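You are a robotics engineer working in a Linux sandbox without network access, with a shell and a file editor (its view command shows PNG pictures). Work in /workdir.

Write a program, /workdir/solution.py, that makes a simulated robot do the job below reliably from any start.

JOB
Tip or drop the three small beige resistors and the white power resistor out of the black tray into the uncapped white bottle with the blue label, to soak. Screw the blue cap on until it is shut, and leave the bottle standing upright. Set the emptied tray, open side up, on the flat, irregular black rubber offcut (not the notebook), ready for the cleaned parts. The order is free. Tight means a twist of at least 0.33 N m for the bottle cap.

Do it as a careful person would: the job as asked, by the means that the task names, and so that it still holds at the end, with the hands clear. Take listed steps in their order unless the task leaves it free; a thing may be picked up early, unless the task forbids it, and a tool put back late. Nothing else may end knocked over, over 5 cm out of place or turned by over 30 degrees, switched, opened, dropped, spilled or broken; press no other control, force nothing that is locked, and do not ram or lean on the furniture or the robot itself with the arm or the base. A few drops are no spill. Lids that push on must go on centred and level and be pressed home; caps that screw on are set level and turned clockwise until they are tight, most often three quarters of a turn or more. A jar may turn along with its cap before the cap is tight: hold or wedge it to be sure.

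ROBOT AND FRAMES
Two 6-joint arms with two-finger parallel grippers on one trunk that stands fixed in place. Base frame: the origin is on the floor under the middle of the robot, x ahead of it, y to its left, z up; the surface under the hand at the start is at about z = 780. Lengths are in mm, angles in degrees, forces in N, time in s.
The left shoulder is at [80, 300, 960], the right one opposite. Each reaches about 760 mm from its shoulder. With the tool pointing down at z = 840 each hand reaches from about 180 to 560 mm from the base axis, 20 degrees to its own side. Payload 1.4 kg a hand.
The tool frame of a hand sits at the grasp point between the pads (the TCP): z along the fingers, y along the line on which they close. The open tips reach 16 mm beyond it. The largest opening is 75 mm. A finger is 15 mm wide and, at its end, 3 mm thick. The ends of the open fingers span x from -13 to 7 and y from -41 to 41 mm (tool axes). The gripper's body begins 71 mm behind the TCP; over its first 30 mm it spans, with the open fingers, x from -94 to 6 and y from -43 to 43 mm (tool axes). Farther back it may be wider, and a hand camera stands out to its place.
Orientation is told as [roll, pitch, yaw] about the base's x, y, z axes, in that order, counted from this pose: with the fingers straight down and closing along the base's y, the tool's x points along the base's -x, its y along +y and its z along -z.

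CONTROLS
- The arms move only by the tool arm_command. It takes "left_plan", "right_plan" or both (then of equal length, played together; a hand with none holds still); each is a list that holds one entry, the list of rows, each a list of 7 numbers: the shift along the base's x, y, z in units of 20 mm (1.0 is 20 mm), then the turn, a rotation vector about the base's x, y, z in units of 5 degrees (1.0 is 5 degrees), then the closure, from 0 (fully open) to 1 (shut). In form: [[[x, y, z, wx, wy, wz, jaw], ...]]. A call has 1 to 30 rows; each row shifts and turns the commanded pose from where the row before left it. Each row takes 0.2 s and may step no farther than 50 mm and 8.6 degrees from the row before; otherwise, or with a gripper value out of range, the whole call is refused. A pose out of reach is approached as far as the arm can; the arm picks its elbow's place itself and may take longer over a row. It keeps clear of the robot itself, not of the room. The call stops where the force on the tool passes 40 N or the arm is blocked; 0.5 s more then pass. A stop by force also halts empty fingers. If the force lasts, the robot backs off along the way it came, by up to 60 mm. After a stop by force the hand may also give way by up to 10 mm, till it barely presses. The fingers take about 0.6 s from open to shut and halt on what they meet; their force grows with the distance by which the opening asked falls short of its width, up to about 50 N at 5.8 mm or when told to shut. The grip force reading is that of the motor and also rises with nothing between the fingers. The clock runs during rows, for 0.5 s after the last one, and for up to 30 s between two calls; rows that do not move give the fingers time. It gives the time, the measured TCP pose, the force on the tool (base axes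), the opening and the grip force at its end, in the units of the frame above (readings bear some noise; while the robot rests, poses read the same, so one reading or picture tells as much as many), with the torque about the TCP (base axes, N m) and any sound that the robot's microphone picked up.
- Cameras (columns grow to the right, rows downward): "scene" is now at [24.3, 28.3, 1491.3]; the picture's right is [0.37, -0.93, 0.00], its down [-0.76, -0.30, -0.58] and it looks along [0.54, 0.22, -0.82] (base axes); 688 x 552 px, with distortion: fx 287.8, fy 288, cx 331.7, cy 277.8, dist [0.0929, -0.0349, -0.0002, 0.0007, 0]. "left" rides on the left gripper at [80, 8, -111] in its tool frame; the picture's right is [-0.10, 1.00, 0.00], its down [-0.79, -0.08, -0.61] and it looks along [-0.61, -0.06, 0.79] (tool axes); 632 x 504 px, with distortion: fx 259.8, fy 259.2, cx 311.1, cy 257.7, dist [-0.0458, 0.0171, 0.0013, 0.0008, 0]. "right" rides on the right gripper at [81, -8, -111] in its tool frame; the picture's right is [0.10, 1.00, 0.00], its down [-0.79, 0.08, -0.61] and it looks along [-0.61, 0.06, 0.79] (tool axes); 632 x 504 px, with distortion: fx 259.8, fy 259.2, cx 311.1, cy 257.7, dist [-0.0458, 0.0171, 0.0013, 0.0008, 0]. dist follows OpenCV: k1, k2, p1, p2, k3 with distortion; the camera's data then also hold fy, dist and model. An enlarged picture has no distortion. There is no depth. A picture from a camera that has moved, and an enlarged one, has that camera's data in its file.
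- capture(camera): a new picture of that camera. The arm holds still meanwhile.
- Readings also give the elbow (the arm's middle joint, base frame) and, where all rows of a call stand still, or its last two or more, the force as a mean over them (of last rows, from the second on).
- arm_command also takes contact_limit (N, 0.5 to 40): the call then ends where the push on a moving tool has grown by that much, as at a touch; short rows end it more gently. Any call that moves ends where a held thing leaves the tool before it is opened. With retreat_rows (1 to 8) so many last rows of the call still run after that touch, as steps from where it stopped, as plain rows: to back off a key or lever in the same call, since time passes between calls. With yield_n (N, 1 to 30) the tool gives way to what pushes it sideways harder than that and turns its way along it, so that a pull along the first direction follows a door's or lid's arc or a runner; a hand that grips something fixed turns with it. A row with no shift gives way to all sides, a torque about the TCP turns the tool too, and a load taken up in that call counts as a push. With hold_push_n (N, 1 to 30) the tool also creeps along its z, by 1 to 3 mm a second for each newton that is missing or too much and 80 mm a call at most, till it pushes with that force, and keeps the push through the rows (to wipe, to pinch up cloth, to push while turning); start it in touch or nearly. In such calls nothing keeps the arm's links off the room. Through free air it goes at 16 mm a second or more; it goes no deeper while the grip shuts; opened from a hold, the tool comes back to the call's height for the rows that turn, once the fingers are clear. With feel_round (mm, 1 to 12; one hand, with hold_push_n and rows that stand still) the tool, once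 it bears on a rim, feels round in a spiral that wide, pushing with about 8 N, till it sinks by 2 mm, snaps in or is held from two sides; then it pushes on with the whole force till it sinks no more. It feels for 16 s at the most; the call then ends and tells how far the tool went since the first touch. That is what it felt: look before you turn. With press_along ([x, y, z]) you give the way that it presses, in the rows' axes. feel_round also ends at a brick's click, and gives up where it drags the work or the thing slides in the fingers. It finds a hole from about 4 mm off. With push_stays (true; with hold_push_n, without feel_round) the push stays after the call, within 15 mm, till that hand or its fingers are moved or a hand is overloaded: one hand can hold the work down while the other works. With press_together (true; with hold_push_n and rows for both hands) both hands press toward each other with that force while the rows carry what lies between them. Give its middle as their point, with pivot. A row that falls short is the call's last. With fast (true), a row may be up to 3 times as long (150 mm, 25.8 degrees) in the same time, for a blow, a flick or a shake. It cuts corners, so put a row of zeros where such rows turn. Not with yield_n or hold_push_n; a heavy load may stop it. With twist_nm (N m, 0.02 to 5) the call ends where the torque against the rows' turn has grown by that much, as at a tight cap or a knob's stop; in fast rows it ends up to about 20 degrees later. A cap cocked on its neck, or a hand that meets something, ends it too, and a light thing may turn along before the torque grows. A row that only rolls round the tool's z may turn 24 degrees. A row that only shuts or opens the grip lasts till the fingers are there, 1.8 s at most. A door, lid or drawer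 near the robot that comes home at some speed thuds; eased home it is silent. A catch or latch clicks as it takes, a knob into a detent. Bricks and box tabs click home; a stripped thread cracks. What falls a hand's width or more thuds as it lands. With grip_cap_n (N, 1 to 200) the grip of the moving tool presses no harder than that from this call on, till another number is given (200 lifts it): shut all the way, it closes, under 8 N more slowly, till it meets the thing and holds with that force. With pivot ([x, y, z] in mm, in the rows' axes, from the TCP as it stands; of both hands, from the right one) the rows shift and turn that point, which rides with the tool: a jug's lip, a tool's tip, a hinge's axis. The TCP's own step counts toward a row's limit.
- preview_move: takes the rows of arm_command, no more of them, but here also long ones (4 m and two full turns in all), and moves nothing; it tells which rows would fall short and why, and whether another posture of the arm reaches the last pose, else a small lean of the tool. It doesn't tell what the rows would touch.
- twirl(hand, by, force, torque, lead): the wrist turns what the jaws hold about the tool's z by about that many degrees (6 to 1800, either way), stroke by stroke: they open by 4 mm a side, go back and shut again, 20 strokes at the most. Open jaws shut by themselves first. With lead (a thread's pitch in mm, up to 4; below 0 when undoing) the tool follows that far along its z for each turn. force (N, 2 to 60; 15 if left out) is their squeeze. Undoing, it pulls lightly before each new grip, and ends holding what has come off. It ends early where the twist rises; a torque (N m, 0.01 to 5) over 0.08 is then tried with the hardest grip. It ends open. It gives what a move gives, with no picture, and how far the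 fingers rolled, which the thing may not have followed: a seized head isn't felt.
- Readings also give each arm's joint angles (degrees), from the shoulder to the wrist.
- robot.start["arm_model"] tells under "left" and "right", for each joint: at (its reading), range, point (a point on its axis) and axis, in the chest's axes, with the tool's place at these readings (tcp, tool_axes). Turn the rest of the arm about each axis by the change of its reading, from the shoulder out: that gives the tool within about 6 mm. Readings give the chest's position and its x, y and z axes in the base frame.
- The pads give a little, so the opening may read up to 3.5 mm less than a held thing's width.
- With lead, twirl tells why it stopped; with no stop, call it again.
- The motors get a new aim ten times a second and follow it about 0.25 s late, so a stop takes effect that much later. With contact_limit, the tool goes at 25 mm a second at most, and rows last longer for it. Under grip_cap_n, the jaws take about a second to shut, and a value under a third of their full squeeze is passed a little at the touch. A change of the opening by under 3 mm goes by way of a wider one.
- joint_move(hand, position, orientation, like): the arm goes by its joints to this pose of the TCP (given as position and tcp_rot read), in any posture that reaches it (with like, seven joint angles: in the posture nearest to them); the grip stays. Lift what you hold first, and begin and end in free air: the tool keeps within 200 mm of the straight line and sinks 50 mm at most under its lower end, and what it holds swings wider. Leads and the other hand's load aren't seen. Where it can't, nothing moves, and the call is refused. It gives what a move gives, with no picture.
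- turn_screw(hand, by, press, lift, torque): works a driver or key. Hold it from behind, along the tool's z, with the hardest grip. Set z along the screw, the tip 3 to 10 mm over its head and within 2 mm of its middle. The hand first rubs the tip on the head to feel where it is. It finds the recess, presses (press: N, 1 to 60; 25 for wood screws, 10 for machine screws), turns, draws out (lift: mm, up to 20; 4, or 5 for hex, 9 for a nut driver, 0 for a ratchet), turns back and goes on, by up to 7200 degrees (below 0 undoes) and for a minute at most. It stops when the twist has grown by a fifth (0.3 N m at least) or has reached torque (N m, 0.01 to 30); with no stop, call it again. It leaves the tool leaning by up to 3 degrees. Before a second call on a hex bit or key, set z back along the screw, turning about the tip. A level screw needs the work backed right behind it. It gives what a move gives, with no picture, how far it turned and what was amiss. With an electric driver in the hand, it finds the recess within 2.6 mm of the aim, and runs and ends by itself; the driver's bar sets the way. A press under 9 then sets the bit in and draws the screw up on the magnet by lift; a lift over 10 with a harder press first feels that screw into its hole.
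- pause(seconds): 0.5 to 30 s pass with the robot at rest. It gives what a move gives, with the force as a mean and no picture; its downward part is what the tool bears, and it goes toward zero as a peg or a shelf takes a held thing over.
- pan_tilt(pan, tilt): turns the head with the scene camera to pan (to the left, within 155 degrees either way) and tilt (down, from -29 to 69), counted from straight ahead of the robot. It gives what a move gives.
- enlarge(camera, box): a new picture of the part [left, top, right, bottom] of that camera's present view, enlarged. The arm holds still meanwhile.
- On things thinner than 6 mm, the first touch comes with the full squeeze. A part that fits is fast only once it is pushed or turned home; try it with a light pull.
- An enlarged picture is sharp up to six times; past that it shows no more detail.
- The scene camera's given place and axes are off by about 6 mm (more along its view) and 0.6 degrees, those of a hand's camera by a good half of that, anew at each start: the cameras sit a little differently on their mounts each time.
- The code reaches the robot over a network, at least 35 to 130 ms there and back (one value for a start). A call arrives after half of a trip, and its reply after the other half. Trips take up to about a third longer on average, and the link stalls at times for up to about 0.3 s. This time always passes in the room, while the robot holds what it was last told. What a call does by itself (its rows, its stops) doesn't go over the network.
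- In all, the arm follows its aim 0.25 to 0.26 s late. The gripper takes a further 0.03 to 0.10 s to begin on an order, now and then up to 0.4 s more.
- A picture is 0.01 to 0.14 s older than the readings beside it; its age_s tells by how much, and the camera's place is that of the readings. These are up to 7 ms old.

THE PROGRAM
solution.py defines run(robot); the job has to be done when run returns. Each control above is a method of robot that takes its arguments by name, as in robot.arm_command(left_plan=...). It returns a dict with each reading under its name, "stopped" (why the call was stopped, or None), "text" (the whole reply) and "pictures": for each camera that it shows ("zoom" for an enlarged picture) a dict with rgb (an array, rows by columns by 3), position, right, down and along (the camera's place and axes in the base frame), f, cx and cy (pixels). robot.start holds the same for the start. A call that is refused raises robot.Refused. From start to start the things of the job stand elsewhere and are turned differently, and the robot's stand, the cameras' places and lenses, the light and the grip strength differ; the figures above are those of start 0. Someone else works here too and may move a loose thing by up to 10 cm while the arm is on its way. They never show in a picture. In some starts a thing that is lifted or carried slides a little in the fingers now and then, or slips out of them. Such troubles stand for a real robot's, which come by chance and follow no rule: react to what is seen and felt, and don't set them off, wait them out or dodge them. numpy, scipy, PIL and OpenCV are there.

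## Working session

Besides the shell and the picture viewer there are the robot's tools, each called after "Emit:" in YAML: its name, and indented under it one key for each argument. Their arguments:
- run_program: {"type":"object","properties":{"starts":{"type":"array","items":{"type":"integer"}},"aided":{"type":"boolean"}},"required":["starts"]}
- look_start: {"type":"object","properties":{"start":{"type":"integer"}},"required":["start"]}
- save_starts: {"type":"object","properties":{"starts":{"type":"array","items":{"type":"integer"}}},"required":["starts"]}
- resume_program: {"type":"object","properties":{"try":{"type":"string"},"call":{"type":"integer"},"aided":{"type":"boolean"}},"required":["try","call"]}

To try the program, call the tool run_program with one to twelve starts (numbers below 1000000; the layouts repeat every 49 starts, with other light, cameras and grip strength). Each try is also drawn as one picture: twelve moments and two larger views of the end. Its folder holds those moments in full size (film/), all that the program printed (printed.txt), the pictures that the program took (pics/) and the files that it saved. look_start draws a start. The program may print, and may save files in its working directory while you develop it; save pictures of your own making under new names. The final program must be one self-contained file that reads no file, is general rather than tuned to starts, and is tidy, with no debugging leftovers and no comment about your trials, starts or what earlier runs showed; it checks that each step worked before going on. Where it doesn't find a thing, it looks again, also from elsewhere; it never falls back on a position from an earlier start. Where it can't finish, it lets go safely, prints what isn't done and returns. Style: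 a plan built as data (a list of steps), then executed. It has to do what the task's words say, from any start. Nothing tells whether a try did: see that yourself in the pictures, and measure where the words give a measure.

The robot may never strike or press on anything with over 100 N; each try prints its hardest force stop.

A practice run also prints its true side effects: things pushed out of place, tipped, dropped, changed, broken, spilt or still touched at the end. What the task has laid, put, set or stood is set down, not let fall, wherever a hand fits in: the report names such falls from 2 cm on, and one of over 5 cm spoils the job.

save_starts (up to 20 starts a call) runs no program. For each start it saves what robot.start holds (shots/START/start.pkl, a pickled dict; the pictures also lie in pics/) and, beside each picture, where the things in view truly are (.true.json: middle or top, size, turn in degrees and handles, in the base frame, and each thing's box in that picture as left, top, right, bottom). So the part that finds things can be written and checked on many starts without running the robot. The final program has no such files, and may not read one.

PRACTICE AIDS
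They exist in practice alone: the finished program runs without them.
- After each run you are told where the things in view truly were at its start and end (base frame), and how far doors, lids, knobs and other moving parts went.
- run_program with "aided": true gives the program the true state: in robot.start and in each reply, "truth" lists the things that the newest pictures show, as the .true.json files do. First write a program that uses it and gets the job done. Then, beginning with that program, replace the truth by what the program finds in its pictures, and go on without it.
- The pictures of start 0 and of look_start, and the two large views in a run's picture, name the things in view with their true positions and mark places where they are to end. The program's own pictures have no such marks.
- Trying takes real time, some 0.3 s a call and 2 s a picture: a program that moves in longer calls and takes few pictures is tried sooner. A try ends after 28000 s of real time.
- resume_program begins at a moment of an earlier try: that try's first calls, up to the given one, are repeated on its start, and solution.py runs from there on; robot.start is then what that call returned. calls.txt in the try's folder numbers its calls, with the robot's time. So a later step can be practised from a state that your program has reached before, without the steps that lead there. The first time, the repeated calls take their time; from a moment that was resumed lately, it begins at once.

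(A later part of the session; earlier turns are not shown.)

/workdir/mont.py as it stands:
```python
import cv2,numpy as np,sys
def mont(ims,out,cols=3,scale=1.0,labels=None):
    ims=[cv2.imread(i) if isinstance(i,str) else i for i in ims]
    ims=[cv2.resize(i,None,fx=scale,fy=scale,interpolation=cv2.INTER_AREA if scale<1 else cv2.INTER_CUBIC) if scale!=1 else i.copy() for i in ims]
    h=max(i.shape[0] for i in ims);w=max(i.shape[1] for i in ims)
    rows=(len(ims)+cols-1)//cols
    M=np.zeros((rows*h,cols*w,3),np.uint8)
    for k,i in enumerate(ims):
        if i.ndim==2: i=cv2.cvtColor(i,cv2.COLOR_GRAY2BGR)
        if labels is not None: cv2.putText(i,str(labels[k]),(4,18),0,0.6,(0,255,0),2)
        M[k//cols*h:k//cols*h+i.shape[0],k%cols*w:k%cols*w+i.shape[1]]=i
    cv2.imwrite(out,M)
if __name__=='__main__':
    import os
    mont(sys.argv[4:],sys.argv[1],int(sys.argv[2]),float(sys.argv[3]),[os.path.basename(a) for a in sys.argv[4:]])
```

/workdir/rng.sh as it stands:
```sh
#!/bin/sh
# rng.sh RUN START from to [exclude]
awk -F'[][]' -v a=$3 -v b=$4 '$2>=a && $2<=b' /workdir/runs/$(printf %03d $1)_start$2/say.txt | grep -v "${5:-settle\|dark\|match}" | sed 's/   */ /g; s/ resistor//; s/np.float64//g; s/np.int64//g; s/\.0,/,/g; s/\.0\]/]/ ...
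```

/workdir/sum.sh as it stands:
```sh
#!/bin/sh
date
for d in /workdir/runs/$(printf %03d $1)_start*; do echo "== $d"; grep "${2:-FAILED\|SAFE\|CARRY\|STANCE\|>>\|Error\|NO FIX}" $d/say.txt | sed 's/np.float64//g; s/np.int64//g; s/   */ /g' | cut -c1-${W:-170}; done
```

Emit:
run_program:
  starts: [3,30,7,10,14,2,8,9,11,13,15,16]
  aided: true

```text
start 3: the program ran to its end; ended at 735 s after 526 calls; force stops 0; side effects: none; picture: runs/020_start3/film.png
truly, at the start (base frame, mm): small resistor middle [549.0, -169.0, 788.0], turned -126.0 degrees; alcohol bottle middle [461.0, 228.0, 852.0], turned -96.0 degrees; small resistor middle [569.0, -184.0, 788.0], turned -126.0 degrees; small resistor middle [609.0, -214.0, 788.0], turned -126.0 degrees; power resistor middle [589.0, -199.0, 789.0], turned -126.0 degrees; screw tray middle [585.0, -196.0, 788.0], turned -126.0 degrees; antistatic rubber offcut middle [555.0, 53.0, 781.0], turned -90.0 degrees; bottle cap middle [620.0, 310.0, 787.0], turned -90.0 degrees; blackened fuse middle [770.0, -350.0, 783.0], turned 10.0 degrees; empty antistatic bag middle [600.0, 39.0, 784.0], turned -52.0 degrees; black test probe middle [630.0, -644.0, 790.0], turned -87.0 degrees; glass fuse middle [780.0, -450.0, 783.0], turned -20.0 degrees; red test probe middle [630.0, -671.0, 790.0], turned -87.0 degrees; nine volt battery middle [810.0, -155.0, 804.0], turned -102.0 degrees
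truly, at the end (base frame, mm): alcohol bottle middle [461.0, 230.0, 852.0], turned -101.0 degrees; screw tray middle [545.0, 66.0, 793.0], turned -91.0 degrees; antistatic rubber offcut middle [555.0, 53.0, 781.0], turned -90.0 degrees
Trying to drop the resistors into the bottle: the small resistor is not seen between the fingers.
Done.

start 30: the program ran to its end; ended at 712 s after 531 calls; force stops 0; side effects: none; picture: runs/020_start30/film.png
truly, at the start (base frame, mm): small resistor middle [541.0, -97.0, 788.0], turned 157.0 degrees; alcohol bottle middle [490.0, 270.0, 852.0], turned -131.0 degrees; small resistor middle [531.0, -120.0, 788.0], turned 157.0 degrees; small resistor middle [511.0, -166.0, 788.0], turned 157.0 degrees; power resistor middle [521.0, -143.0, 789.0], turned 157.0 degrees; screw tray middle [523.0, -138.0, 788.0], turned 157.0 degrees; antistatic rubber offcut middle [463.0, 38.0, 781.0], turned -90.0 degrees; bottle cap middle [570.0, 260.0, 787.0], turned -90.0 degrees; empty antistatic bag middle [508.0, 24.0, 784.0], turned -52.0 degrees; marker pen middle [703.0, 170.0, 789.0], turned 28.0 degrees; blackened fuse middle [720.0, -400.0, 783.0], turned 10.0 degrees; nine volt battery middle [718.0, -170.0, 804.0], turned -102.0 degrees; notebook middle [778.0, 360.0, 786.0], turned -77.0 degrees; black test probe middle [580.0, -694.0, 790.0], turned -87.0 degrees
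truly, at the end (base frame, mm): alcohol bottle middle [453.0, 257.0, 852.0], turned -132.0 degrees; screw tray middle [455.0, 49.0, 794.0], turned 89.0 degrees; antistatic rubber offcut middle [463.0, 38.0, 781.0], turned -90.0 degrees
Done.

start 7: the program ran to its end; ended at 712 s after 540 calls; force stops 0; side effects: none; picture: runs/020_start7/film.png
truly, at the start (base frame, mm): small resistor middle [523.0, -216.0, 788.0], turned -30.0 degrees; alcohol bottle middle [516.0, 175.0, 852.0], turned -17.0 degrees; small resistor middle [536.0, -194.0, 788.0], turned -30.0 degrees; small resistor middle [561.0, -151.0, 788.0], turned -30.0 degrees; power resistor middle [548.0, -173.0, 789.0], turned -30.0 degrees; screw tray middle [546.0, -177.0, 788.0], turned -30.0 degrees; antistatic rubber offcut middle [413.0, 38.0, 781.0], turned -90.0 degrees; bottle cap middle [520.0, 260.0, 787.0], turned -90.0 degrees; empty antistatic bag middle [458.0, 24.0, 784.0], turned -52.0 degrees; marker pen middle [653.0, 170.0, 789.0], turned 28.0 degrees; nine volt battery middle [668.0, -170.0, 804.0], turned -102.0 degrees; notebook middle [728.0, 360.0, 786.0], turned -77.0 degrees; circuit board middle [770.0, -440.0, 787.0], turned -96.0 degrees; pliers middle [731.0, 78.0, 788.0], turned 18.0 degrees; cross screwdriver middle [738.0, -40.0, 795.0], turned -28.0 degrees
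truly, at the end (base frame, mm): alcohol bottle middle [493.0, 160.0, 852.0], turned -17.0 degrees; screw tray middle [403.0, 47.0, 794.0], turned -91.0 degrees; antistatic rubber offcut middle [413.0, 38.0, 781.0], turned -90.0 degrees
Done.

start 10: the program ran to its end; ended at 752 s after 585 calls; force stops 0; side effects: none; picture: runs/020_start10/film.png
truly, at the start (base frame, mm): alcohol bottle middle [513.0, -100.0, 852.0], turned -2.0 degrees; small resistor middle [223.0, -392.0, 788.0], turned -82.0 degrees; small resistor middle [272.0, -385.0, 788.0], turned -82.0 degrees; power resistor middle [247.0, -389.0, 789.0], turned -82.0 degrees; screw tray middle [243.0, -390.0, 788.0], turned -82.0 degrees; antistatic rubber offcut middle [350.0, -222.0, 781.0], turned -135.0 degrees; empty antistatic bag middle [372.0, -265.0, 784.0], turned -97.0 degrees; bottle cap middle [481.0, -184.0, 787.0], turned -135.0 degrees; marker pen middle [613.0, -299.0, 789.0], turned -17.0 degrees; cross screwdriver middle [525.0, -508.0, 795.0], turned -73.0 degrees; nine volt battery middle [383.0, -550.0, 804.0], turned -147.0 degrees; notebook middle [800.0, -218.0, 786.0], turned -122.0 degrees; insulating tape middle [574.0, -670.0, 789.0], turned -135.0 degrees
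truly, at the end (base frame, mm): small resistor middle [494.0, -88.0, 800.0], turned 125.0 degrees; alcohol bottle middle [490.0, -99.0, 852.0], turned -3.0 degrees; small resistor middle [499.0, -116.0, 795.0], turned -148.0 degrees; small resistor middle [505.0, -98.0, 809.0], turned 61.0 degrees; power resistor middle [489.0, -99.0, 801.0], turned 165.0 degrees; screw tray middle [353.0, -204.0, 793.0], turned -135.0 degrees; antistatic rubber offcut middle [350.0, -222.0, 781.0], turned -135.0 degrees; circuit board middle [163.0, -856.0, 787.0], turned -141.0 degrees
truly, parts that move: spray button slides from 0 (shut) to 6 (open) mm: -0 at the start, -0 to -0 on the way, -0 at the end
Done.

start 14: the program ran to its end; ended at 785 s after 578 calls; force stops 0; side effects: none; picture: runs/020_start14/film.png
truly, at the start (base frame, mm): small resistor middle [586.0, -108.0, 788.0], turned -64.0 degrees; alcohol bottle middle [503.0, 191.0, 852.0], turned 164.0 degrees; small resistor middle [608.0, -97.0, 788.0], turned -64.0 degrees; small resistor middle [653.0, -75.0, 788.0], turned -64.0 degrees; power resistor middle [630.0, -86.0, 789.0], turned -64.0 degrees; screw tray middle [626.0, -88.0, 788.0], turned -64.0 degrees; antistatic rubber offcut middle [505.0, 72.0, 781.0], turned -90.0 degrees; bottle cap middle [570.0, 260.0, 787.0], turned -90.0 degrees; empty antistatic bag middle [550.0, 58.0, 784.0], turned -52.0 degrees; blackened fuse middle [720.0, -400.0, 783.0], turned 10.0 degrees; marker pen middle [745.0, 204.0, 789.0], turned 28.0 degrees; nine volt battery middle [760.0, -136.0, 804.0], turned -102.0 degrees; black test probe middle [580.0, -694.0, 790.0], turned -87.0 degrees; notebook middle [820.0, 394.0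, 786.0], turned -77.0 degrees
truly, at the end (base frame, mm): alcohol bottle middle [501.0, 195.0, 852.0], turned 163.0 degrees; screw tray middle [495.0, 81.0, 794.0], turned -90.0 degrees; antistatic rubber offcut middle [505.0, 72.0, 781.0], turned -90.0 degrees
Done.

start 2: the program ran to its end; ended at 622 s after 445 calls; force stops 0; side effects: none; picture: runs/020_start2/film.png
truly, at the start (base frame, mm): small resistor middle [567.0, -297.0, 788.0], turned 70.0 degrees; alcohol bottle middle [326.0, 219.0, 852.0], turned 156.0 degrees; small resistor middle [544.0, -289.0, 788.0], turned 70.0 degrees; small resistor middle [497.0, -272.0, 788.0], turned 70.0 degrees; power resistor middle [520.0, -280.0, 789.0], turned 70.0 degrees; screw tray middle [525.0, -282.0, 788.0], turned 70.0 degrees; antistatic rubber offcut middle [379.0, -62.0, 781.0], turned -90.0 degrees; bottle cap middle [470.0, 160.0, 787.0], turned -90.0 degrees; black test probe middle [480.0, -794.0, 790.0], turned -87.0 degrees; notebook middle [694.0, 260.0, 786.0], turned -77.0 degrees; red test probe middle [480.0, -821.0, 790.0], turned -87.0 degrees; marker pen middle [619.0, 70.0, 789.0], turned 28.0 degrees; blackened fuse middle [620.0, -500.0, 783.0], turned 10.0 degrees; empty antistatic bag middle [424.0, -76.0, 784.0], turned -52.0 degrees; circuit board middle [720.0, -540.0, 787.0], turned -96.0 degrees
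truly, at the end (base frame, mm): alcohol bottle middle [326.0, 220.0, 852.0], turned 156.0 degrees; screw tray middle [370.0, -50.0, 793.0], turned 89.0 degrees; antistatic rubber offcut middle [379.0, -62.0, 781.0], turned -90.0 degrees
truly, parts that move: spray button slides from 0 (shut) to 6 (open) mm: -0 at the start, -0 to -0 on the way, -0 at the end
Done.

start 8: the program ran to its end; ended at 772 s after 578 calls; force stops 0; side effects: none; picture: runs/020_start8/film.png
truly, at the start (base frame, mm): small resistor middle [404.0, -38.0, 788.0], turned -66.0 degrees; alcohol bottle middle [430.0, 293.0, 852.0], turned -56.0 degrees; small resistor middle [427.0, -28.0, 788.0], turned -66.0 degrees; small resistor middle [472.0, -8.0, 788.0], turned -66.0 degrees; power resistor middle [450.0, -18.0, 789.0], turned -66.0 degrees; screw tray middle [445.0, -20.0, 788.0], turned -66.0 degrees; antistatic rubber offcut middle [455.0, 143.0, 781.0], turned -90.0 degrees; bottle cap middle [520.0, 260.0, 787.0], turned -90.0 degrees; empty antistatic bag middle [500.0, 129.0, 784.0], turned -52.0 degrees; marker pen middle [695.0, 275.0, 789.0], turned 28.0 degrees; nine volt battery middle [710.0, -65.0, 804.0], turned -102.0 degrees; pliers middle [773.0, 183.0, 788.0], turned 18.0 degrees; circuit board middle [770.0, -440.0, 787.0], turned -96.0 degrees; notebook middle [770.0, 465.0, 786.0], turned -77.0 degrees; cross screwdriver middle [780.0, 65.0, 795.0], turned -28.0 degrees
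truly, at the end (base frame, mm): alcohol bottle middle [403.0, 283.0, 852.0], turned -54.0 degrees; screw tray middle [447.0, 151.0, 794.0], turned -90.0 degrees; antistatic rubber offcut middle [455.0, 143.0, 781.0], turned -90.0 degrees
truly, parts that move: spray button slides from 0 (shut) to 6 (open) mm: -0 at the start, -0 to -0 on the way, -0 at the end
Trying to drop the resistors into the bottle: the small resistor is not seen between the fingers.
Done.

start 9: the program ran to its end; ended at 670 s after 520 calls; force stops 0; side effects: none; picture: runs/020_start9/film.png
truly, at the start (base frame, mm): small resistor middle [490.0, -312.0, 788.0], turned -157.0 degrees; alcohol bottle middle [410.0, 141.0, 852.0], turned 34.0 degrees; small resistor middle [500.0, -335.0, 788.0], turned -157.0 degrees; small resistor middle [520.0, -381.0, 788.0], turned -157.0 degrees; power resistor middle [510.0, -358.0, 789.0], turned -157.0 degrees; screw tray middle [508.0, -353.0, 788.0], turned -157.0 degrees; antistatic rubber offcut middle [455.0, -111.0, 781.0], turned -90.0 degrees; bottle cap middle [520.0, 160.0, 787.0], turned -90.0 degrees; black test probe middle [530.0, -794.0, 790.0], turned -87.0 degrees; red test probe middle [530.0, -821.0, 790.0], turned -87.0 degrees; notebook middle [770.0, 211.0, 786.0], turned -77.0 degrees; marker pen middle [695.0, 21.0, 789.0], turned 28.0 degrees
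truly, at the end (base frame, mm): alcohol bottle middle [417.0, 145.0, 852.0], turned 26.0 degrees; screw tray middle [447.0, -96.0, 793.0], turned -93.0 degrees; antistatic rubber offcut middle [455.0, -111.0, 781.0], turned -90.0 degrees
Trying to drop the resistors into the bottle: the small resistor is no longer seen where it was.
Done.

start 11: the program ran to its end; ended at 613 s after 468 calls; force stops 0; side effects: none; picture: runs/020_start11/film.png
truly, at the start (base frame, mm): small resistor middle [446.0, -140.0, 788.0], turned 63.0 degrees; alcohol bottle middle [360.0, 195.0, 852.0], turned -26.0 degrees; small resistor middle [424.0, -128.0, 788.0], turned 63.0 degrees; small resistor middle [379.0, -105.0, 788.0], turned 63.0 degrees; power resistor middle [402.0, -117.0, 789.0], turned 63.0 degrees; screw tray middle [406.0, -119.0, 788.0], turned 63.0 degrees; antistatic rubber offcut middle [455.0, 49.0, 781.0], turned -90.0 degrees; bottle cap middle [520.0, 210.0, 787.0], turned -90.0 degrees; empty antistatic bag middle [500.0, 35.0, 784.0], turned -52.0 degrees; marker pen middle [695.0, 181.0, 789.0], turned 28.0 degrees; nine volt battery middle [710.0, -159.0, 804.0], turned -102.0 degrees; notebook middle [770.0, 371.0, 786.0], turned -77.0 degrees; pliers middle [773.0, 89.0, 788.0], turned 18.0 degrees
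truly, at the end (base frame, mm): alcohol bottle middle [366.0, 198.0, 852.0], turned -30.0 degrees; screw tray middle [445.0, 61.0, 793.0], turned 90.0 degrees; antistatic rubber offcut middle [455.0, 49.0, 781.0], turned -90.0 degrees
Done.

start 13: the program ran to its end; ended at 732 s after 535 calls; force stops 0; side effects: none; picture: runs/020_start13/film.png
truly, at the start (base frame, mm): small resistor middle [536.0, -94.0, 788.0], turned 121.0 degrees; alcohol bottle middle [428.0, 276.0, 852.0], turned 171.0 degrees; small resistor middle [514.0, -107.0, 788.0], turned 121.0 degrees; small resistor middle [471.0, -132.0, 788.0], turned 121.0 degrees; power resistor middle [493.0, -120.0, 789.0], turned 121.0 degrees; screw tray middle [497.0, -117.0, 788.0], turned 121.0 degrees; antistatic rubber offcut middle [405.0, 48.0, 781.0], turned -90.0 degrees; bottle cap middle [470.0, 210.0, 787.0], turned -90.0 degrees; nine volt battery middle [660.0, -160.0, 804.0], turned -102.0 degrees; empty antistatic bag middle [450.0, 34.0, 784.0], turned -52.0 degrees; glass fuse middle [630.0, -550.0, 783.0], turned -20.0 degrees; marker pen middle [645.0, 180.0, 789.0], turned 28.0 degrees; lithium cell middle [797.0, -283.0, 794.0], turned -86.0 degrees; lithium cell middle [799.0, -308.0, 794.0], turned -86.0 degrees; cell tray middle [800.0, -320.0, 788.0], turned -86.0 degrees; notebook middle [720.0, 370.0, 786.0], turned -77.0 degrees
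truly, at the end (base frame, mm): alcohol bottle middle [398.0, 281.0, 852.0], turned 163.0 degrees; screw tray middle [396.0, 61.0, 793.0], turned 90.0 degrees; antistatic rubber offcut middle [405.0, 48.0, 781.0], turned -90.0 degrees
truly, parts that move: spray button slides from 0 (shut) to 6 (open) mm: -0 at the start, -0 to -0 on the way, -0 at the end
Done.

start 15: the program ran to its end; ended at 636 s after 492 calls; force stops 0; side effects: none; picture: runs/020_start15/film.png
truly, at the start (base frame, mm): small resistor middle [585.0, -165.0, 788.0], turned 117.0 degrees; alcohol bottle middle [415.0, 262.0, 852.0], turned -4.0 degrees; small resistor middle [563.0, -176.0, 788.0], turned 117.0 degrees; small resistor middle [518.0, -199.0, 788.0], turned 117.0 degrees; power resistor middle [541.0, -187.0, 789.0], turned 117.0 degrees; screw tray middle [545.0, -185.0, 788.0], turned 117.0 degrees; antistatic rubber offcut middle [505.0, 25.0, 781.0], turned -90.0 degrees; bottle cap middle [570.0, 210.0, 787.0], turned -90.0 degrees; empty antistatic bag middle [550.0, 11.0, 784.0], turned -52.0 degrees; blackened fuse middle [720.0, -450.0, 783.0], turned 10.0 degrees; nine volt battery middle [760.0, -183.0, 804.0], turned -102.0 degrees; glass fuse middle [730.0, -550.0, 783.0], turned -20.0 degrees
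truly, at the end (base frame, mm): alcohol bottle middle [417.0, 264.0, 852.0], turned -4.0 degrees; screw tray middle [497.0, 35.0, 794.0], turned 90.0 degrees; antistatic rubber offcut middle [505.0, 25.0, 781.0], turned -90.0 degrees
Done.

start 16: the program ran to its end; ended at 626 s after 504 calls; force stops 0; side effects: none; picture: runs/020_start16/film.png
truly, at the start (base frame, mm): small resistor middle [527.0, -185.0, 788.0], turned 119.0 degrees; alcohol bottle middle [443.0, 219.0, 852.0], turned 115.0 degrees; small resistor middle [505.0, -197.0, 788.0], turned 119.0 degrees; small resistor middle [462.0, -222.0, 788.0], turned 119.0 degrees; power resistor middle [484.0, -209.0, 789.0], turned 119.0 degrees; screw tray middle [488.0, -207.0, 788.0], turned 119.0 degrees; antistatic rubber offcut middle [455.0, -24.0, 781.0], turned -90.0 degrees; bottle cap middle [520.0, 160.0, 787.0], turned -90.0 degrees; empty antistatic bag middle [500.0, -38.0, 784.0], turned -52.0 degrees; nine volt battery middle [710.0, -232.0, 804.0], turned -102.0 degrees; marker pen middle [695.0, 108.0, 789.0], turned 28.0 degrees; notebook middle [770.0, 298.0, 786.0], turned -77.0 degrees; glass fuse middle [680.0, -600.0, 783.0], turned -20.0 degrees; cross screwdriver middle [780.0, -102.0, 795.0], turned -28.0 degrees
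truly, at the end (base frame, mm): alcohol bottle middle [443.0, 222.0, 852.0], turned 115.0 degrees; screw tray middle [446.0, -14.0, 794.0], turned 90.0 degrees; antistatic rubber offcut middle [455.0, -24.0, 781.0], turned -90.0 degrees
truly, parts that move: spray button slides from 0 (shut) to 6 (open) mm: -0 at the start, -0 to -0 on the way, -0 at the end
Done.
```

```bash
cd /workdir && W=130 ./sum.sh 20 'FAILED\|SAFE\|AGAIN\|>>\|NO FIX\| z \|on neck' | grep -v "on neck scene.* 0\.[0-3][0-9]*$" | sed 's/x\[[^]]*\] z\[[^]]*\]//' | cut -c1-120
```

```text
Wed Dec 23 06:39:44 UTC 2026
== /workdir/runs/020_start10
[392] z [-1.1 -1.2 5.9 0. 0.4 -0.3]
[400] on neck right <[ 0.4 0.3 135. ] > 1.0
[405] on neck scene <[ -0.7 -0.1 136.6] > 1.0
[500] on neck right <[ -0.1 0.1 132.7] > 0.86
[509] on neck scene <[ -1.2 0. 134.4] > 1.0
== /workdir/runs/020_start11
[299] z [-2.3 0. 2.5 0.3 0.2 -0.2]
[318] z [-0.3 0.8 7.3 -0.3 0.2 -0. ]
[326] on neck left <[ 0.4 -0.1 135. ] > 1.0
[330] on neck scene <[ -0.5 -0.8 137.2] > 0.98
[420] on neck left <[ -0.1 0.2 132.6] > 0.99
[429] on neck scene <[ -1.1 -1. 135.1] > 1.0
== /workdir/runs/020_start13
[349] z [ 0.3 -0.4 9.2 -0.2 -0.6 0.1]
[357] on neck left <[ 0.4 0. 135.2] > 1.0
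[361] on neck scene <[ -0.6 0.6 134.7] > 1.0
[456] on neck left <[ -0.2 0. 132.8] > 0.98
[464] on neck scene <[ -1. 0.3 132.5] > 1.0
== /workdir/runs/020_start14
[95] AGAIN [ -3.9 -0.9 -13. -0. 1.1 0.1]
[391] z [ 1. -0.1 9.2 -0.3 -0.3 -0.2]
[399] on neck left <[ 0.4 0. 135.3] > 1.0
[403] on neck scene <[ -0.5 0.2 135.8] > 1.0
[490] on neck left <[ 0. 0.2 132.7] > 0.83
[499] on neck scene <[ -0.9 -0.1 133.5] > 1.0
== /workdir/runs/020_start15
[346] z [-1.3 -1. 8.7 0.1 0.4 -0. ]
[354] on neck left <[ 0.5 0.1 135.1] > 1.0
[358] on neck scene <[ -0.4 -0.6 137.1] > 1.0
[444] on neck left <[ 0.1 0.1 132.6] > 0.89
[453] on neck scene <[ -1. -0.8 134.9] > 1.0
== /workdir/runs/020_start16
[353] z [-0.2 -0. 4.8 0.3 0.5 0.1]
[361] on neck left <[ 0.4 0. 134.9] > 1.0
[365] on neck scene <[ -0.3 -0. 136.3] > 1.0
[455] on neck left <[ 0.1 0.1 132.8] > 0.95
[464] on neck scene <[ -0.7 -0.4 133.9] > 1.0
== /workdir/runs/020_start2
[293] z [-0.5 1.1 9.6 -0. -0.2 0. ]
[301] on neck left <[ 0.5 -0.1 135.1] > 1.0
[305] on neck scene <[ -0.4 -0. 136.5] > 1.0
[394] on neck left <[ 0.2 -0.2 132.7] > 1.0
[403] on neck scene <[ -0.8 -0.3 134.3] > 1.0
== /workdir/runs/020_start3
[252] FAILED the small resistor is not seen between the fingers
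[288] AGAIN [-3. -0.6 -5.4 -0.3 0.7 0.3]
[369] z [-0.1 -0. 7.7 0.1 0.2 0. ]
[377] on neck left <[ 0.6 -0. 135.3] > 1.0
[381] on neck scene <[ -0.5 -0.4 137.4] > 1.0
[475] on neck left <[ 0.2 -0.1 132.5] > 0.95
[484] on neck scene <[ -1. -0.7 135. ] > 1.0
== /workdir/runs/020_start30
[378] z [ 0.4 -0.8 8. 0. 0.3 0.1]
[386] on neck left <[ 0.6 -0.1 135. ] > 1.0
[390] on neck scene <[ -0.6 -0.4 136.9] > 1.0
[479] on neck left <[ 0.2 0.2 132.8] > 0.85
[488] on neck scene <[ -0.9 -0.6 134.5] > 1.0
== /workdir/runs/020_start7
[261] AGAIN [-1.8 -0.1 -5.6 -0.1 0.3 0.2]
[351] z [-1.5 0.4 1.8 0.4 0.5 -0.1]
[357] z [-0.3 0.2 6.1 0. 0.3 -0. ]
[365] on neck left <[ 0.5 -0.1 135. ] > 1.0
[369] on neck scene <[ -0.6 -0.1 136.2] > 1.0
[456] on neck left <[ 0.1 0.1 132.6] > 0.99
[465] on neck scene <[ -1.1 -0.3 133.8] > 1.0
== /workdir/runs/020_start8
[296] FAILED the small resistor is not seen between the fingers
[423] z [ 0.1 0.3 6.6 0.3 0.2 -0.1]
[431] on neck left <[ 0.5 -0. 135.1] > 1.0
[435] on neck scene <[ -0.3 -0.7 137.2] > 1.0
[523] on neck left <[ 0.2 -0.1 132.6] > 0.9
[532] on neck scene <[ -0.8 -1.1 135. ] > 1.0
== /workdir/runs/020_start9
[184] FAILED the small resistor is no longer seen where it was
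[356] z [-0.7 0.8 4.9 0.1 0.6 0.5]
[364] on neck left <[ 0.6 -0.2 135. ] > 1.0
[368] on neck scene <[ -0.4 -0.1 136.7] > 1.0
[471] on neck left <[ -0.3 -0. 132.7] > 0.97
[479] on neck scene <[ -0.9 -0.2 134.5] > 1.0
```

```bash
cd /workdir && W=150 ./rng.sh 20 3 228 300 'settle\|match\|route\|fix\| go '; echo; W=150 ./rng.sh 20 8 272 330 'settle\|match\|route\|fix\| go '; echo;  W=150 ./rng.sh 20 9 172 200 'settle\|match\|route\|fix\| go '
```

```text
[230] gauge bottle [ 1.1 1.2 0.9 -0. -0.2 -0. ] 0.94
[231] in hand 7.9 [ 4.1 -0. 13.9] [-0.7 0.2 1.1 -0.1 -0.7 0. ] 0.87
[231] off [-0.6 1.5 -3.7 -0.8 0.6 -0.2]
[231] COMPARE small true [-0.3 -2. 29. ] true-seen [-0.7 -0.4 -0.9] 91 0
[237] gauge bottle [ 1.1 -0.1 1. 0.1 -0.1 -0. ] 0.94
[238] in hand 7.9 [ 3.3 -0.1 12.5] [-0.8 -0. -1.4 0. 1.2 0. ] 0.75
[238] off [ 2.3 -0.6 1. 0.3 0.1 -1.3]
[238] COMPARE small true [-1.8 1.3 24. ] true-seen [ 0.4 0.1 -1.1] 91 0
[241] gauge bottle [-0.8 0.2 -1. -0. -0. -0. ] 0.96
[241] off [ 0.6 -0.8 -3.7 -0.3 -0. -0.1]
[241] COMPARE small true [ 0.2 1. 17. ] true-seen [ 0.7 0.2 -0.7] 91 0
[245] gauge bottle [ 0.1 -0.4 0.1 -0. 0.1 -0. ] 0.96
[245] off [ 0. -0.9 0.8 0.2 -0.6 0.2]
[245] COMPARE small true [ 0.1 1. 12. ] true-seen [ 0. 0.2 -1.1] 91 0
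[248] gauge bottle [-0.3 -0.1 -0.2 0. 0. 0. ] 0.95
[248] off in [ 0.8 -0.4 -2.5 -0.1 0. 0.1] 7.9 1.33
[248] COMPARE small true [ 0. 0. 11.] true-seen [ 0.7 -0.4 -1.2] 91 0
[251] gauge bottle [ 0.4 0.2 0.8 0. -0. 0. ] 0.96
[252] in hand 7.9 [ 4.6 -0. 13.5] [ 1.3 0. 1. -0. -3.3 -0.1] 0.55
[252] FAILED the small is not seen between the fingers
[267] dark tray [(array([ 606., -190.]), 0.83), (array([801., 377.]), 0.5), (array([837., 353.]), 0.49), (array([822., 413.]), 0.47)]
[268] examine scene tray [-2.9 0.3 -0.1 -0. 0.2 0.6] 0.99
[268] found tray <[ 603.1 -189.7 779.9] x[-0.81, 0.58, 0] z[0, 0, 1]>
[269] small resistor 1.0 Fit(pose=<[ 624.4 -203.4 788.3] x[-0.58, -0.81, 0] z[0, -0, 1]>, support=(0.9701492537313433))
[269] LOOSE [array([ 624.4, -203.4, 788.3])] 3
[269] 06:19:49 36 ACT drop thes into the bottle
[271] examine scene bottle [-7.4 -5.1 11. 0.3 -0.1 0. ] 0.99
[271] found bottle <[457.6 237.7 780. ] x[1, 0, 0] z[0, 0, 1]>
[271] PICK right 19.7 <[-1.4 -3.5 15. ] x[0.97, 0.06, -0.23] z[-0.24, 0.23, -0.94]>
[277] examine right small [-0.3 0.5 0.2 0.2 0.2 -0.1] 1.0
[286] examine right small [-0.2 -0.2 0.2 0.1 0.1 -0.1] 1.0
[288] AGAIN [-3. -0.6 -5.4 -0.3 0.7 0.3]
[293] examine right small [-0.1 -0.3 0.1 0.1 0.1 0. ] 1.0
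[297] gripped small 7.9 35.6 [-0.1 0. -0.7 -0. 0.2 0.2]
[299] in hand 7.9 [ 5.9 -0.3 13.9] [ 0.6 -0.3 -1.3 0.2 1.6 -0. ] 0.96

[274] gripped small 8.1 38.1 [-0. -0.4 0.8 -0.1 0.1 0.2]
[276] in hand 8.1 [ 5.6 -0.1 11.6] [ 0.9 -0.1 -1.1 0.1 1.7 0. ] 1.0
[278] examine scene bottle [-5.6 -5.4 10.8 0.5 0.1 0. ] 0.87
[282] gauge bottle [-4. -1.3 3.7 0.1 0.5 0. ] 1.0
[285] gauge bottle [-0.2 1.4 0.3 0.3 0.1 -0. ] 0.99
[286] in hand 8.1 [ 5.7 -0.1 12.6] [ 0.2 -0. 1. -0. -0.6 -0. ] 1.0
[286] off [-0.9 -0.1 0.7 -0.3 0.6 -0.2]
[286] COMPARE small true [ 0.5 -0.9 26. ] true-seen [-0. 0.2 0.6] 93 0
[289] gauge bottle [-0. 0.8 -0.5 0.3 0. -0. ] 1.0
[289] off [-0.5 -0.2 0.2 0.7 0. 0. ]
[289] COMPARE small true [ 0.5 -0.9 14. ] true-seen [ 0.2 -0.3 0.4] 92 0
[292] gauge bottle [ 0.1 0.4 0. 0.1 -0. 0. ] 0.99
[292] off in [-0.6 -1.1 -3.1 0.1 0.1 0. ] 8.1 5.5
[292] COMPARE small true [ 1.4 -0.4 9. ] true-seen [ 0.1 -0.3 0.4] 92 0
[295] gauge bottle [ 0.4 -0.4 1.1 -0. -0. -0. ] 0.98
[296] in hand 8.1 [ 5.8 -0.1 12.6] [ 0.1 -0. -0. -0. -0.2 0. ] 0.45
[296] FAILED the small is not seen between the fingers
[307] dark tray [(array([435., -10.]), 0.84), (array([816., 494.]), 0.59), (array([690., 461.]), 0.59), (array([387., -31.]), 0.55)]
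[308] examine scene tray [-2.1 -0.7 0. 0.1 0.1 0.2] 0.89
[308] found tray <[432.9 -10.7 780. ] x[0.91, 0.41, -0] z[0, -0, 1]>
[309] small resistor 1.0 Fit(pose=<[461.5 2.9 788.5] x[-0.4, 0.92, 0] z[0, 0, 1]>, support=(0.9696969696969697))
[309] LOOSE [array([461.5, 2.9, 788.5])] 3
[309] 06:21:46 50 ACT drop thes into the bottle
[311] examine scene bottle [-5.6 -5.6 10.7 0.5 0.1 0. ] 0.88
[311] found bottle <[390.6 292.2 780. ] x[1, 0, 0] z[0, 0, 1]>
[311] PICK right 0.0 <[-5. 0. 13.5] x[1, -0, 0] z[0, 0, -1]>
[317] examine right small [ 0.5 0.1 -0.1 0.1 -0.1 0.4] 1.0
[321] examine right small [ 0. -0.2 0.1 -0. 0. -0.5] 1.0
[325] gripped small 8.1 37.0 [-0.1 0. 0.9 -0.2 0. -0.1]
[327] in hand 8.1 [ 5.1 -0.1 11.8] [ 0.1 -0.1 -0.8 0.1 1.5 0. ] 1.0
[329] examine scene bottle [-5.1 -5.4 10.7 0.5 0.1 0. ] 0.88

[172] examine scene tray [-3.2 -0.7 -0. -0.1 0. -0.6] 0.9
[172] found tray <[ 503.8 -355.7 780. ] x[-0.4, 0.92, -0] z[0, 0, 1]>
[173] small resistor 1.0 Fit(pose=<[ 515.3 -382.3 788.5] x[-0.92, -0.4, 0] z[0, 0, 1]>, support=(0.9705882352941176))
[173] small resistor 1.0 Fit(pose=<[ 495.4 -336.3 788.5] x[-0.92, -0.4, 0] z[0, 0, 1]>, support=(0.9696969696969697))
[173] LOOSE [array([ 515.3, -382.3, 788.5]), array([ 495.4, -336.3, 788.5])] 2
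[173] 06:16:40 29 ACT drop thes into the bottle
[175] examine scene bottle [-2.5 -4.2 7.1 0. -0.3 0. ] 0.94
[175] found bottle <[404.4 142.3 780. ] x[1, 0, 0] z[0, 0, 1]>
[175] PICK right 0.0 <[-5. 0. 13.5] x[1, -0, 0] z[0, 0, -1]>
[180] examine right small [ 0.1 0. 0.2 -0.3 -0.1 -0.2] 1.0
[184] examine right small [0. 0. 0. 0. 0. 0.] 0.0
[184] FAILED the small is no longer seen where it was
[188] dark tray [(array([ 507., -355.]), 0.85), (array([825., 224.]), 0.58), (array([702., 197.]), 0.57), (array([741., 173.]), 0.52)]
[189] examine scene tray [-3.2 -0.7 -0. -0.1 0. -0.6] 0.9
[189] found tray <[ 503.8 -355.7 780. ] x[-0.4, 0.92, -0] z[0, 0, 1]>
[190] small resistor 1.0 Fit(pose=<[ 503. -354.4 788.5] x[-0.92, -0.4, 0] z[0, -0, 1]>, support=(0.9558823529411765))
[190] small resistor 1.0 Fit(pose=<[ 495.5 -336.4 788.4] x[-0.92, -0.4, 0] z[0, -0, 1]>, support=(0.9848484848484849))
[190] LOOSE [array([ 503. , -354.4, 788.5]), array([ 495.5, -336.4, 788.4])] 2
[190] 06:17:29 33 ACT drop thes into the bottle
[192] examine scene bottle [-2.5 -4.3 7.2 0. -0.3 0. ] 0.94
[192] found bottle <[404.4 142.3 780. ] x[1, 0, 0] z[0, 0, 1]>
[192] PICK right 0.0 <[-5. 0. 13.5] x[1, -0, 0] z[0, 0, -1]>
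[197] examine right small [ 0. 0.3 0.2 -0.3 -0.1 -0.2] 1.0
```

```bash
cd /workdir && cat lv.py lk.py hist.py inh.py
```

```text
import pickle,sys,glob,cv2,os,time
from mont import mont
for _f in sorted(glob.glob('/workdir/src/[1-8]*.py')): exec(compile(open(_f).read(),_f,'exec'))
np.set_printoptions(precision=2,suppress=True,linewidth=200)
Pose.__repr__ = lambda s: f"<{s.p.round(1)} x{s.R[:,0].round(2).tolist()} z{s.R[:,2].round(2).tolist()}>"
VERB=[False]
def note(*a):
    if VERB[0]: print(*a)
def keep(n,v=None,**k): return v
def _lazy(s,k):
    if k in('rgb','covered'): s.__dict__[k]=cv2.imdecode(s.__dict__['_'+k],-1); return s.__dict__[k]
    raise AttributeError(k)
View.__getattr__=_lazy
def rundir(run):
    a=str(run).split('.'); return glob.glob(f'/workdir/runs/{int(a[0]):03d}_'+(f'start{a[1]}' if len(a)>1 else '*'))[0]
def loadall(run):
    D=pickle.load(open(rundir(run)+'/log.pkl','rb'))
    for d in D['kept']:
        for k,v in list(d.items()):
            if isinstance(v,tuple) and len(v)==3 and isinstance(v[0],str) and v[0]=='pose': d[k]=Pose(v[1],v[2])
        if 'view' in d:
            v=View.__new__(View); v.__dict__=d['view']; v.pose=Pose(*v.pose); d['view']=v
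            if v.rgb.ndim<3: v._rgb=v.__dict__.pop('rgb'); v._covered=v.__dict__.pop('covered')
    return D
def load(run): return loadall(run)['kept']
def bgr(v,cover=False):
    im=v.rgb[:,:,::-1].copy()
    if cover: cv2.drawContours(im,cv2.findContours(v.covered,1,1)[0],-1,(0,255,255),1)
    return im
SH={s.name:s for s in[OFFCUT,TRAY,BOTTLE,CAP,SMALL_RESISTOR,POWER_RESISTOR]};SH['capped']=SH['capped bottle']=CAPPED_BOTTLE
if __name__=='__main__':
    L=load(sys.argv[1])
    if len(sys.argv)==2: print(' '.join(f"{i}:{l['name']}" for i,l in enumerate(L)))
    else:
        ks=[int(k) for k in sys.argv[4:]]; ims=[]
        for k in ks:
            im=bgr(L[k]['view'],True)
            for p in L[k].get('marks',[]): cv2.circle(im,tuple(np.rint(p).astype(int).tolist()),1,(0,0,255),-1)
            if 'fit' in L[k]:
                v=L[k]['view'];sh=SH[L[k].get('shape',L[k]['name'])];P=L[k]['fit']
                for p in v.project(P.at(sh.edges(P.local(v.pose.p)).points)): cv2.circle(im,tuple(np.rint(np.clip(p,-999,2000)*16).astype(int).tolist()),10,(0,0,255),-1,cv2.LINE_AA,4)
            ims.append(im)
        mont(ims,'v/a.png',int(sys.argv[2]),float(sys.argv[3]),[f"{k} {L[k]['name']} {round(L[k].get('support',0),2) or ''}" for k in ks])
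from lv import *
L=load(sys.argv[1]); print(' '.join(f"{i}:{l['name']}@{l['call']}" for i,l in enumerate(L) if int(sys.argv[2])<=l['call']<=int(sys.argv[3])))
from lv import *
# hist.py RUN.START pattern [from to]: prints truth of things when it changes
D=loadall(sys.argv[1]); last=None
a,b=(int(sys.argv[3]),int(sys.argv[4])) if len(sys.argv)>3 else (0,9999)
for i,(n,kw,r) in enumerate(D['log'],1):
    if 'truth' in r and a<=i<=b and (n=='capture' or os.environ.get('ALL')):
        cur=sorted((t['name'][:5],*map(int,t['centre']),int(t['yaw']),t['tilt']) for t in r['truth'] if any(k in t['name'] for k in sys.argv[2].split(',')))
        if cur!=last and cur: print(i,kw.get('camera','')[:1],round(r.get('time_s',0)),' | '.join(' '.join(map(str,c)) for c in cur)); last=cur
import sys,re,glob,numpy as np
np.set_printoptions(precision=1,suppress=True,linewidth=200)
num=lambda s:[float(x) for x in re.findall(r'-?\d+\.?\d*',s)]
for d in sorted(sum([glob.glob(f'runs/{int(r):03d}_*') for r in sys.argv[1:]],[])):
    L=open(d+'/say.txt').read().split('\n'); out=[];E=[];prev=0
    for i,l in enumerate(L):
        if 'gripped' in l: prev=0
        if 'in hand' in l:
            v=num(l); prev+=1
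            if np.linalg.norm(v[5:8])>2.8 or abs(v[9])>4.5: out.append(f"{v[0]:.0f}#{prev} w{v[1]:.0f}({v[5]:.1f},{v[7]:.1f},{v[9]:.0f}°,{v[11]:.2f})")
        if 'off in' in l:
            for m in L[i+1:i+3]:
                if 'COMPARE' in m: E.append(num(m)[1:7])
    print(d[5:],' '.join(out[:7]))
    if E: print('      true xy',np.array(E)[:,:2].T.tolist(),'dz',np.array(E)[:,5].tolist())
```

```bash
cd /workdir && python lk.py 20.3 236 253; python lk.py 20.8 285 297; W=150 ./rng.sh 20 8 286 297 'match\|route\|fix'
```

```text
99:bottle@237 100:held@238 101:bottle@241 102:bottle@245 103:bottle@248 104:bottle@251 105:held@252
117:bottle@285 118:held@286 119:bottle@289 120:bottle@292 121:bottle@295 122:held@296
[286] in hand 8.1 [ 5.7 -0.1 12.6] [ 0.2 -0. 1. -0. -0.6 -0. ] 1.0
[286] off [-0.9 -0.1 0.7 -0.3 0.6 -0.2]
[286] COMPARE small true [ 0.5 -0.9 26. ] true-seen [-0. 0.2 0.6] 93 0
[287] go [-0.5 -0.2 0.7 0.4 0. 0.1]
[289] gauge bottle [-0. 0.8 -0.5 0.3 0. -0. ] 1.0
[289] off [-0.5 -0.2 0.2 0.7 0. 0. ]
[289] COMPARE small true [ 0.5 -0.9 14. ] true-seen [ 0.2 -0.3 0.4] 92 0
[290] go [-0.7 -1.2 -3.2 0. 0.1 0.1]
[292] gauge bottle [ 0.1 0.4 0. 0.1 -0. 0. ] 0.99
[292] off in [-0.6 -1.1 -3.1 0.1 0.1 0. ] 8.1 5.5
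[292] COMPARE small true [ 1.4 -0.4 9. ] true-seen [ 0.1 -0.3 0.4] 92 0
[293] go [ 0.7 1.2 11.9 0.9 -0.4 0. ]
[295] gauge bottle [ 0.4 -0.4 1.1 -0. -0. -0. ] 0.98
[296] in hand 8.1 [ 5.8 -0.1 12.6] [ 0.1 -0. -0. -0. -0.2 0. ] 0.45
[296] FAILED the small is not seen between the fingers
[297] go [-0.3 -0.2 2.1 0.3 -0.1 0. ]
```

```bash
cd /workdir && python lv.py 20.8 3 0.6 118 120 122 && cp v/a.png v/b.png && python lv.py 20.3 3 0.6 100 103 105 && python -c "
import cv2,numpy as np
a,b=cv2.imread('v/a.png'),cv2.imread('v/b.png'); w=min(a.shape[1],b.shape[1]); cv2.imwrite('v/a.png',np.vstack([b[:,:w],a[:,:w]]))"; W=150 ./rng.sh 20 3 246 252 'match\|route\|fix'
```

```text
[246] go [ 1.1 -0.2 -2.3 -0.1 -0. 0. ]
[248] gauge bottle [-0.3 -0.1 -0.2 0. 0. 0. ] 0.95
[248] off in [ 0.8 -0.4 -2.5 -0.1 0. 0.1] 7.9 1.33
[248] COMPARE small true [ 0. 0. 11.] true-seen [ 0.7 -0.4 -1.2] 91 0
[249] go [ 0.9 -0.3 3. -0. -0.4 -0.1]
[251] gauge bottle [ 0.4 0.2 0.8 0. -0. 0. ] 0.96
[252] in hand 7.9 [ 4.6 -0. 13.5] [ 1.3 0. 1. -0. -3.3 -0.1] 0.55
[252] FAILED the small is not seen between the fingers
```

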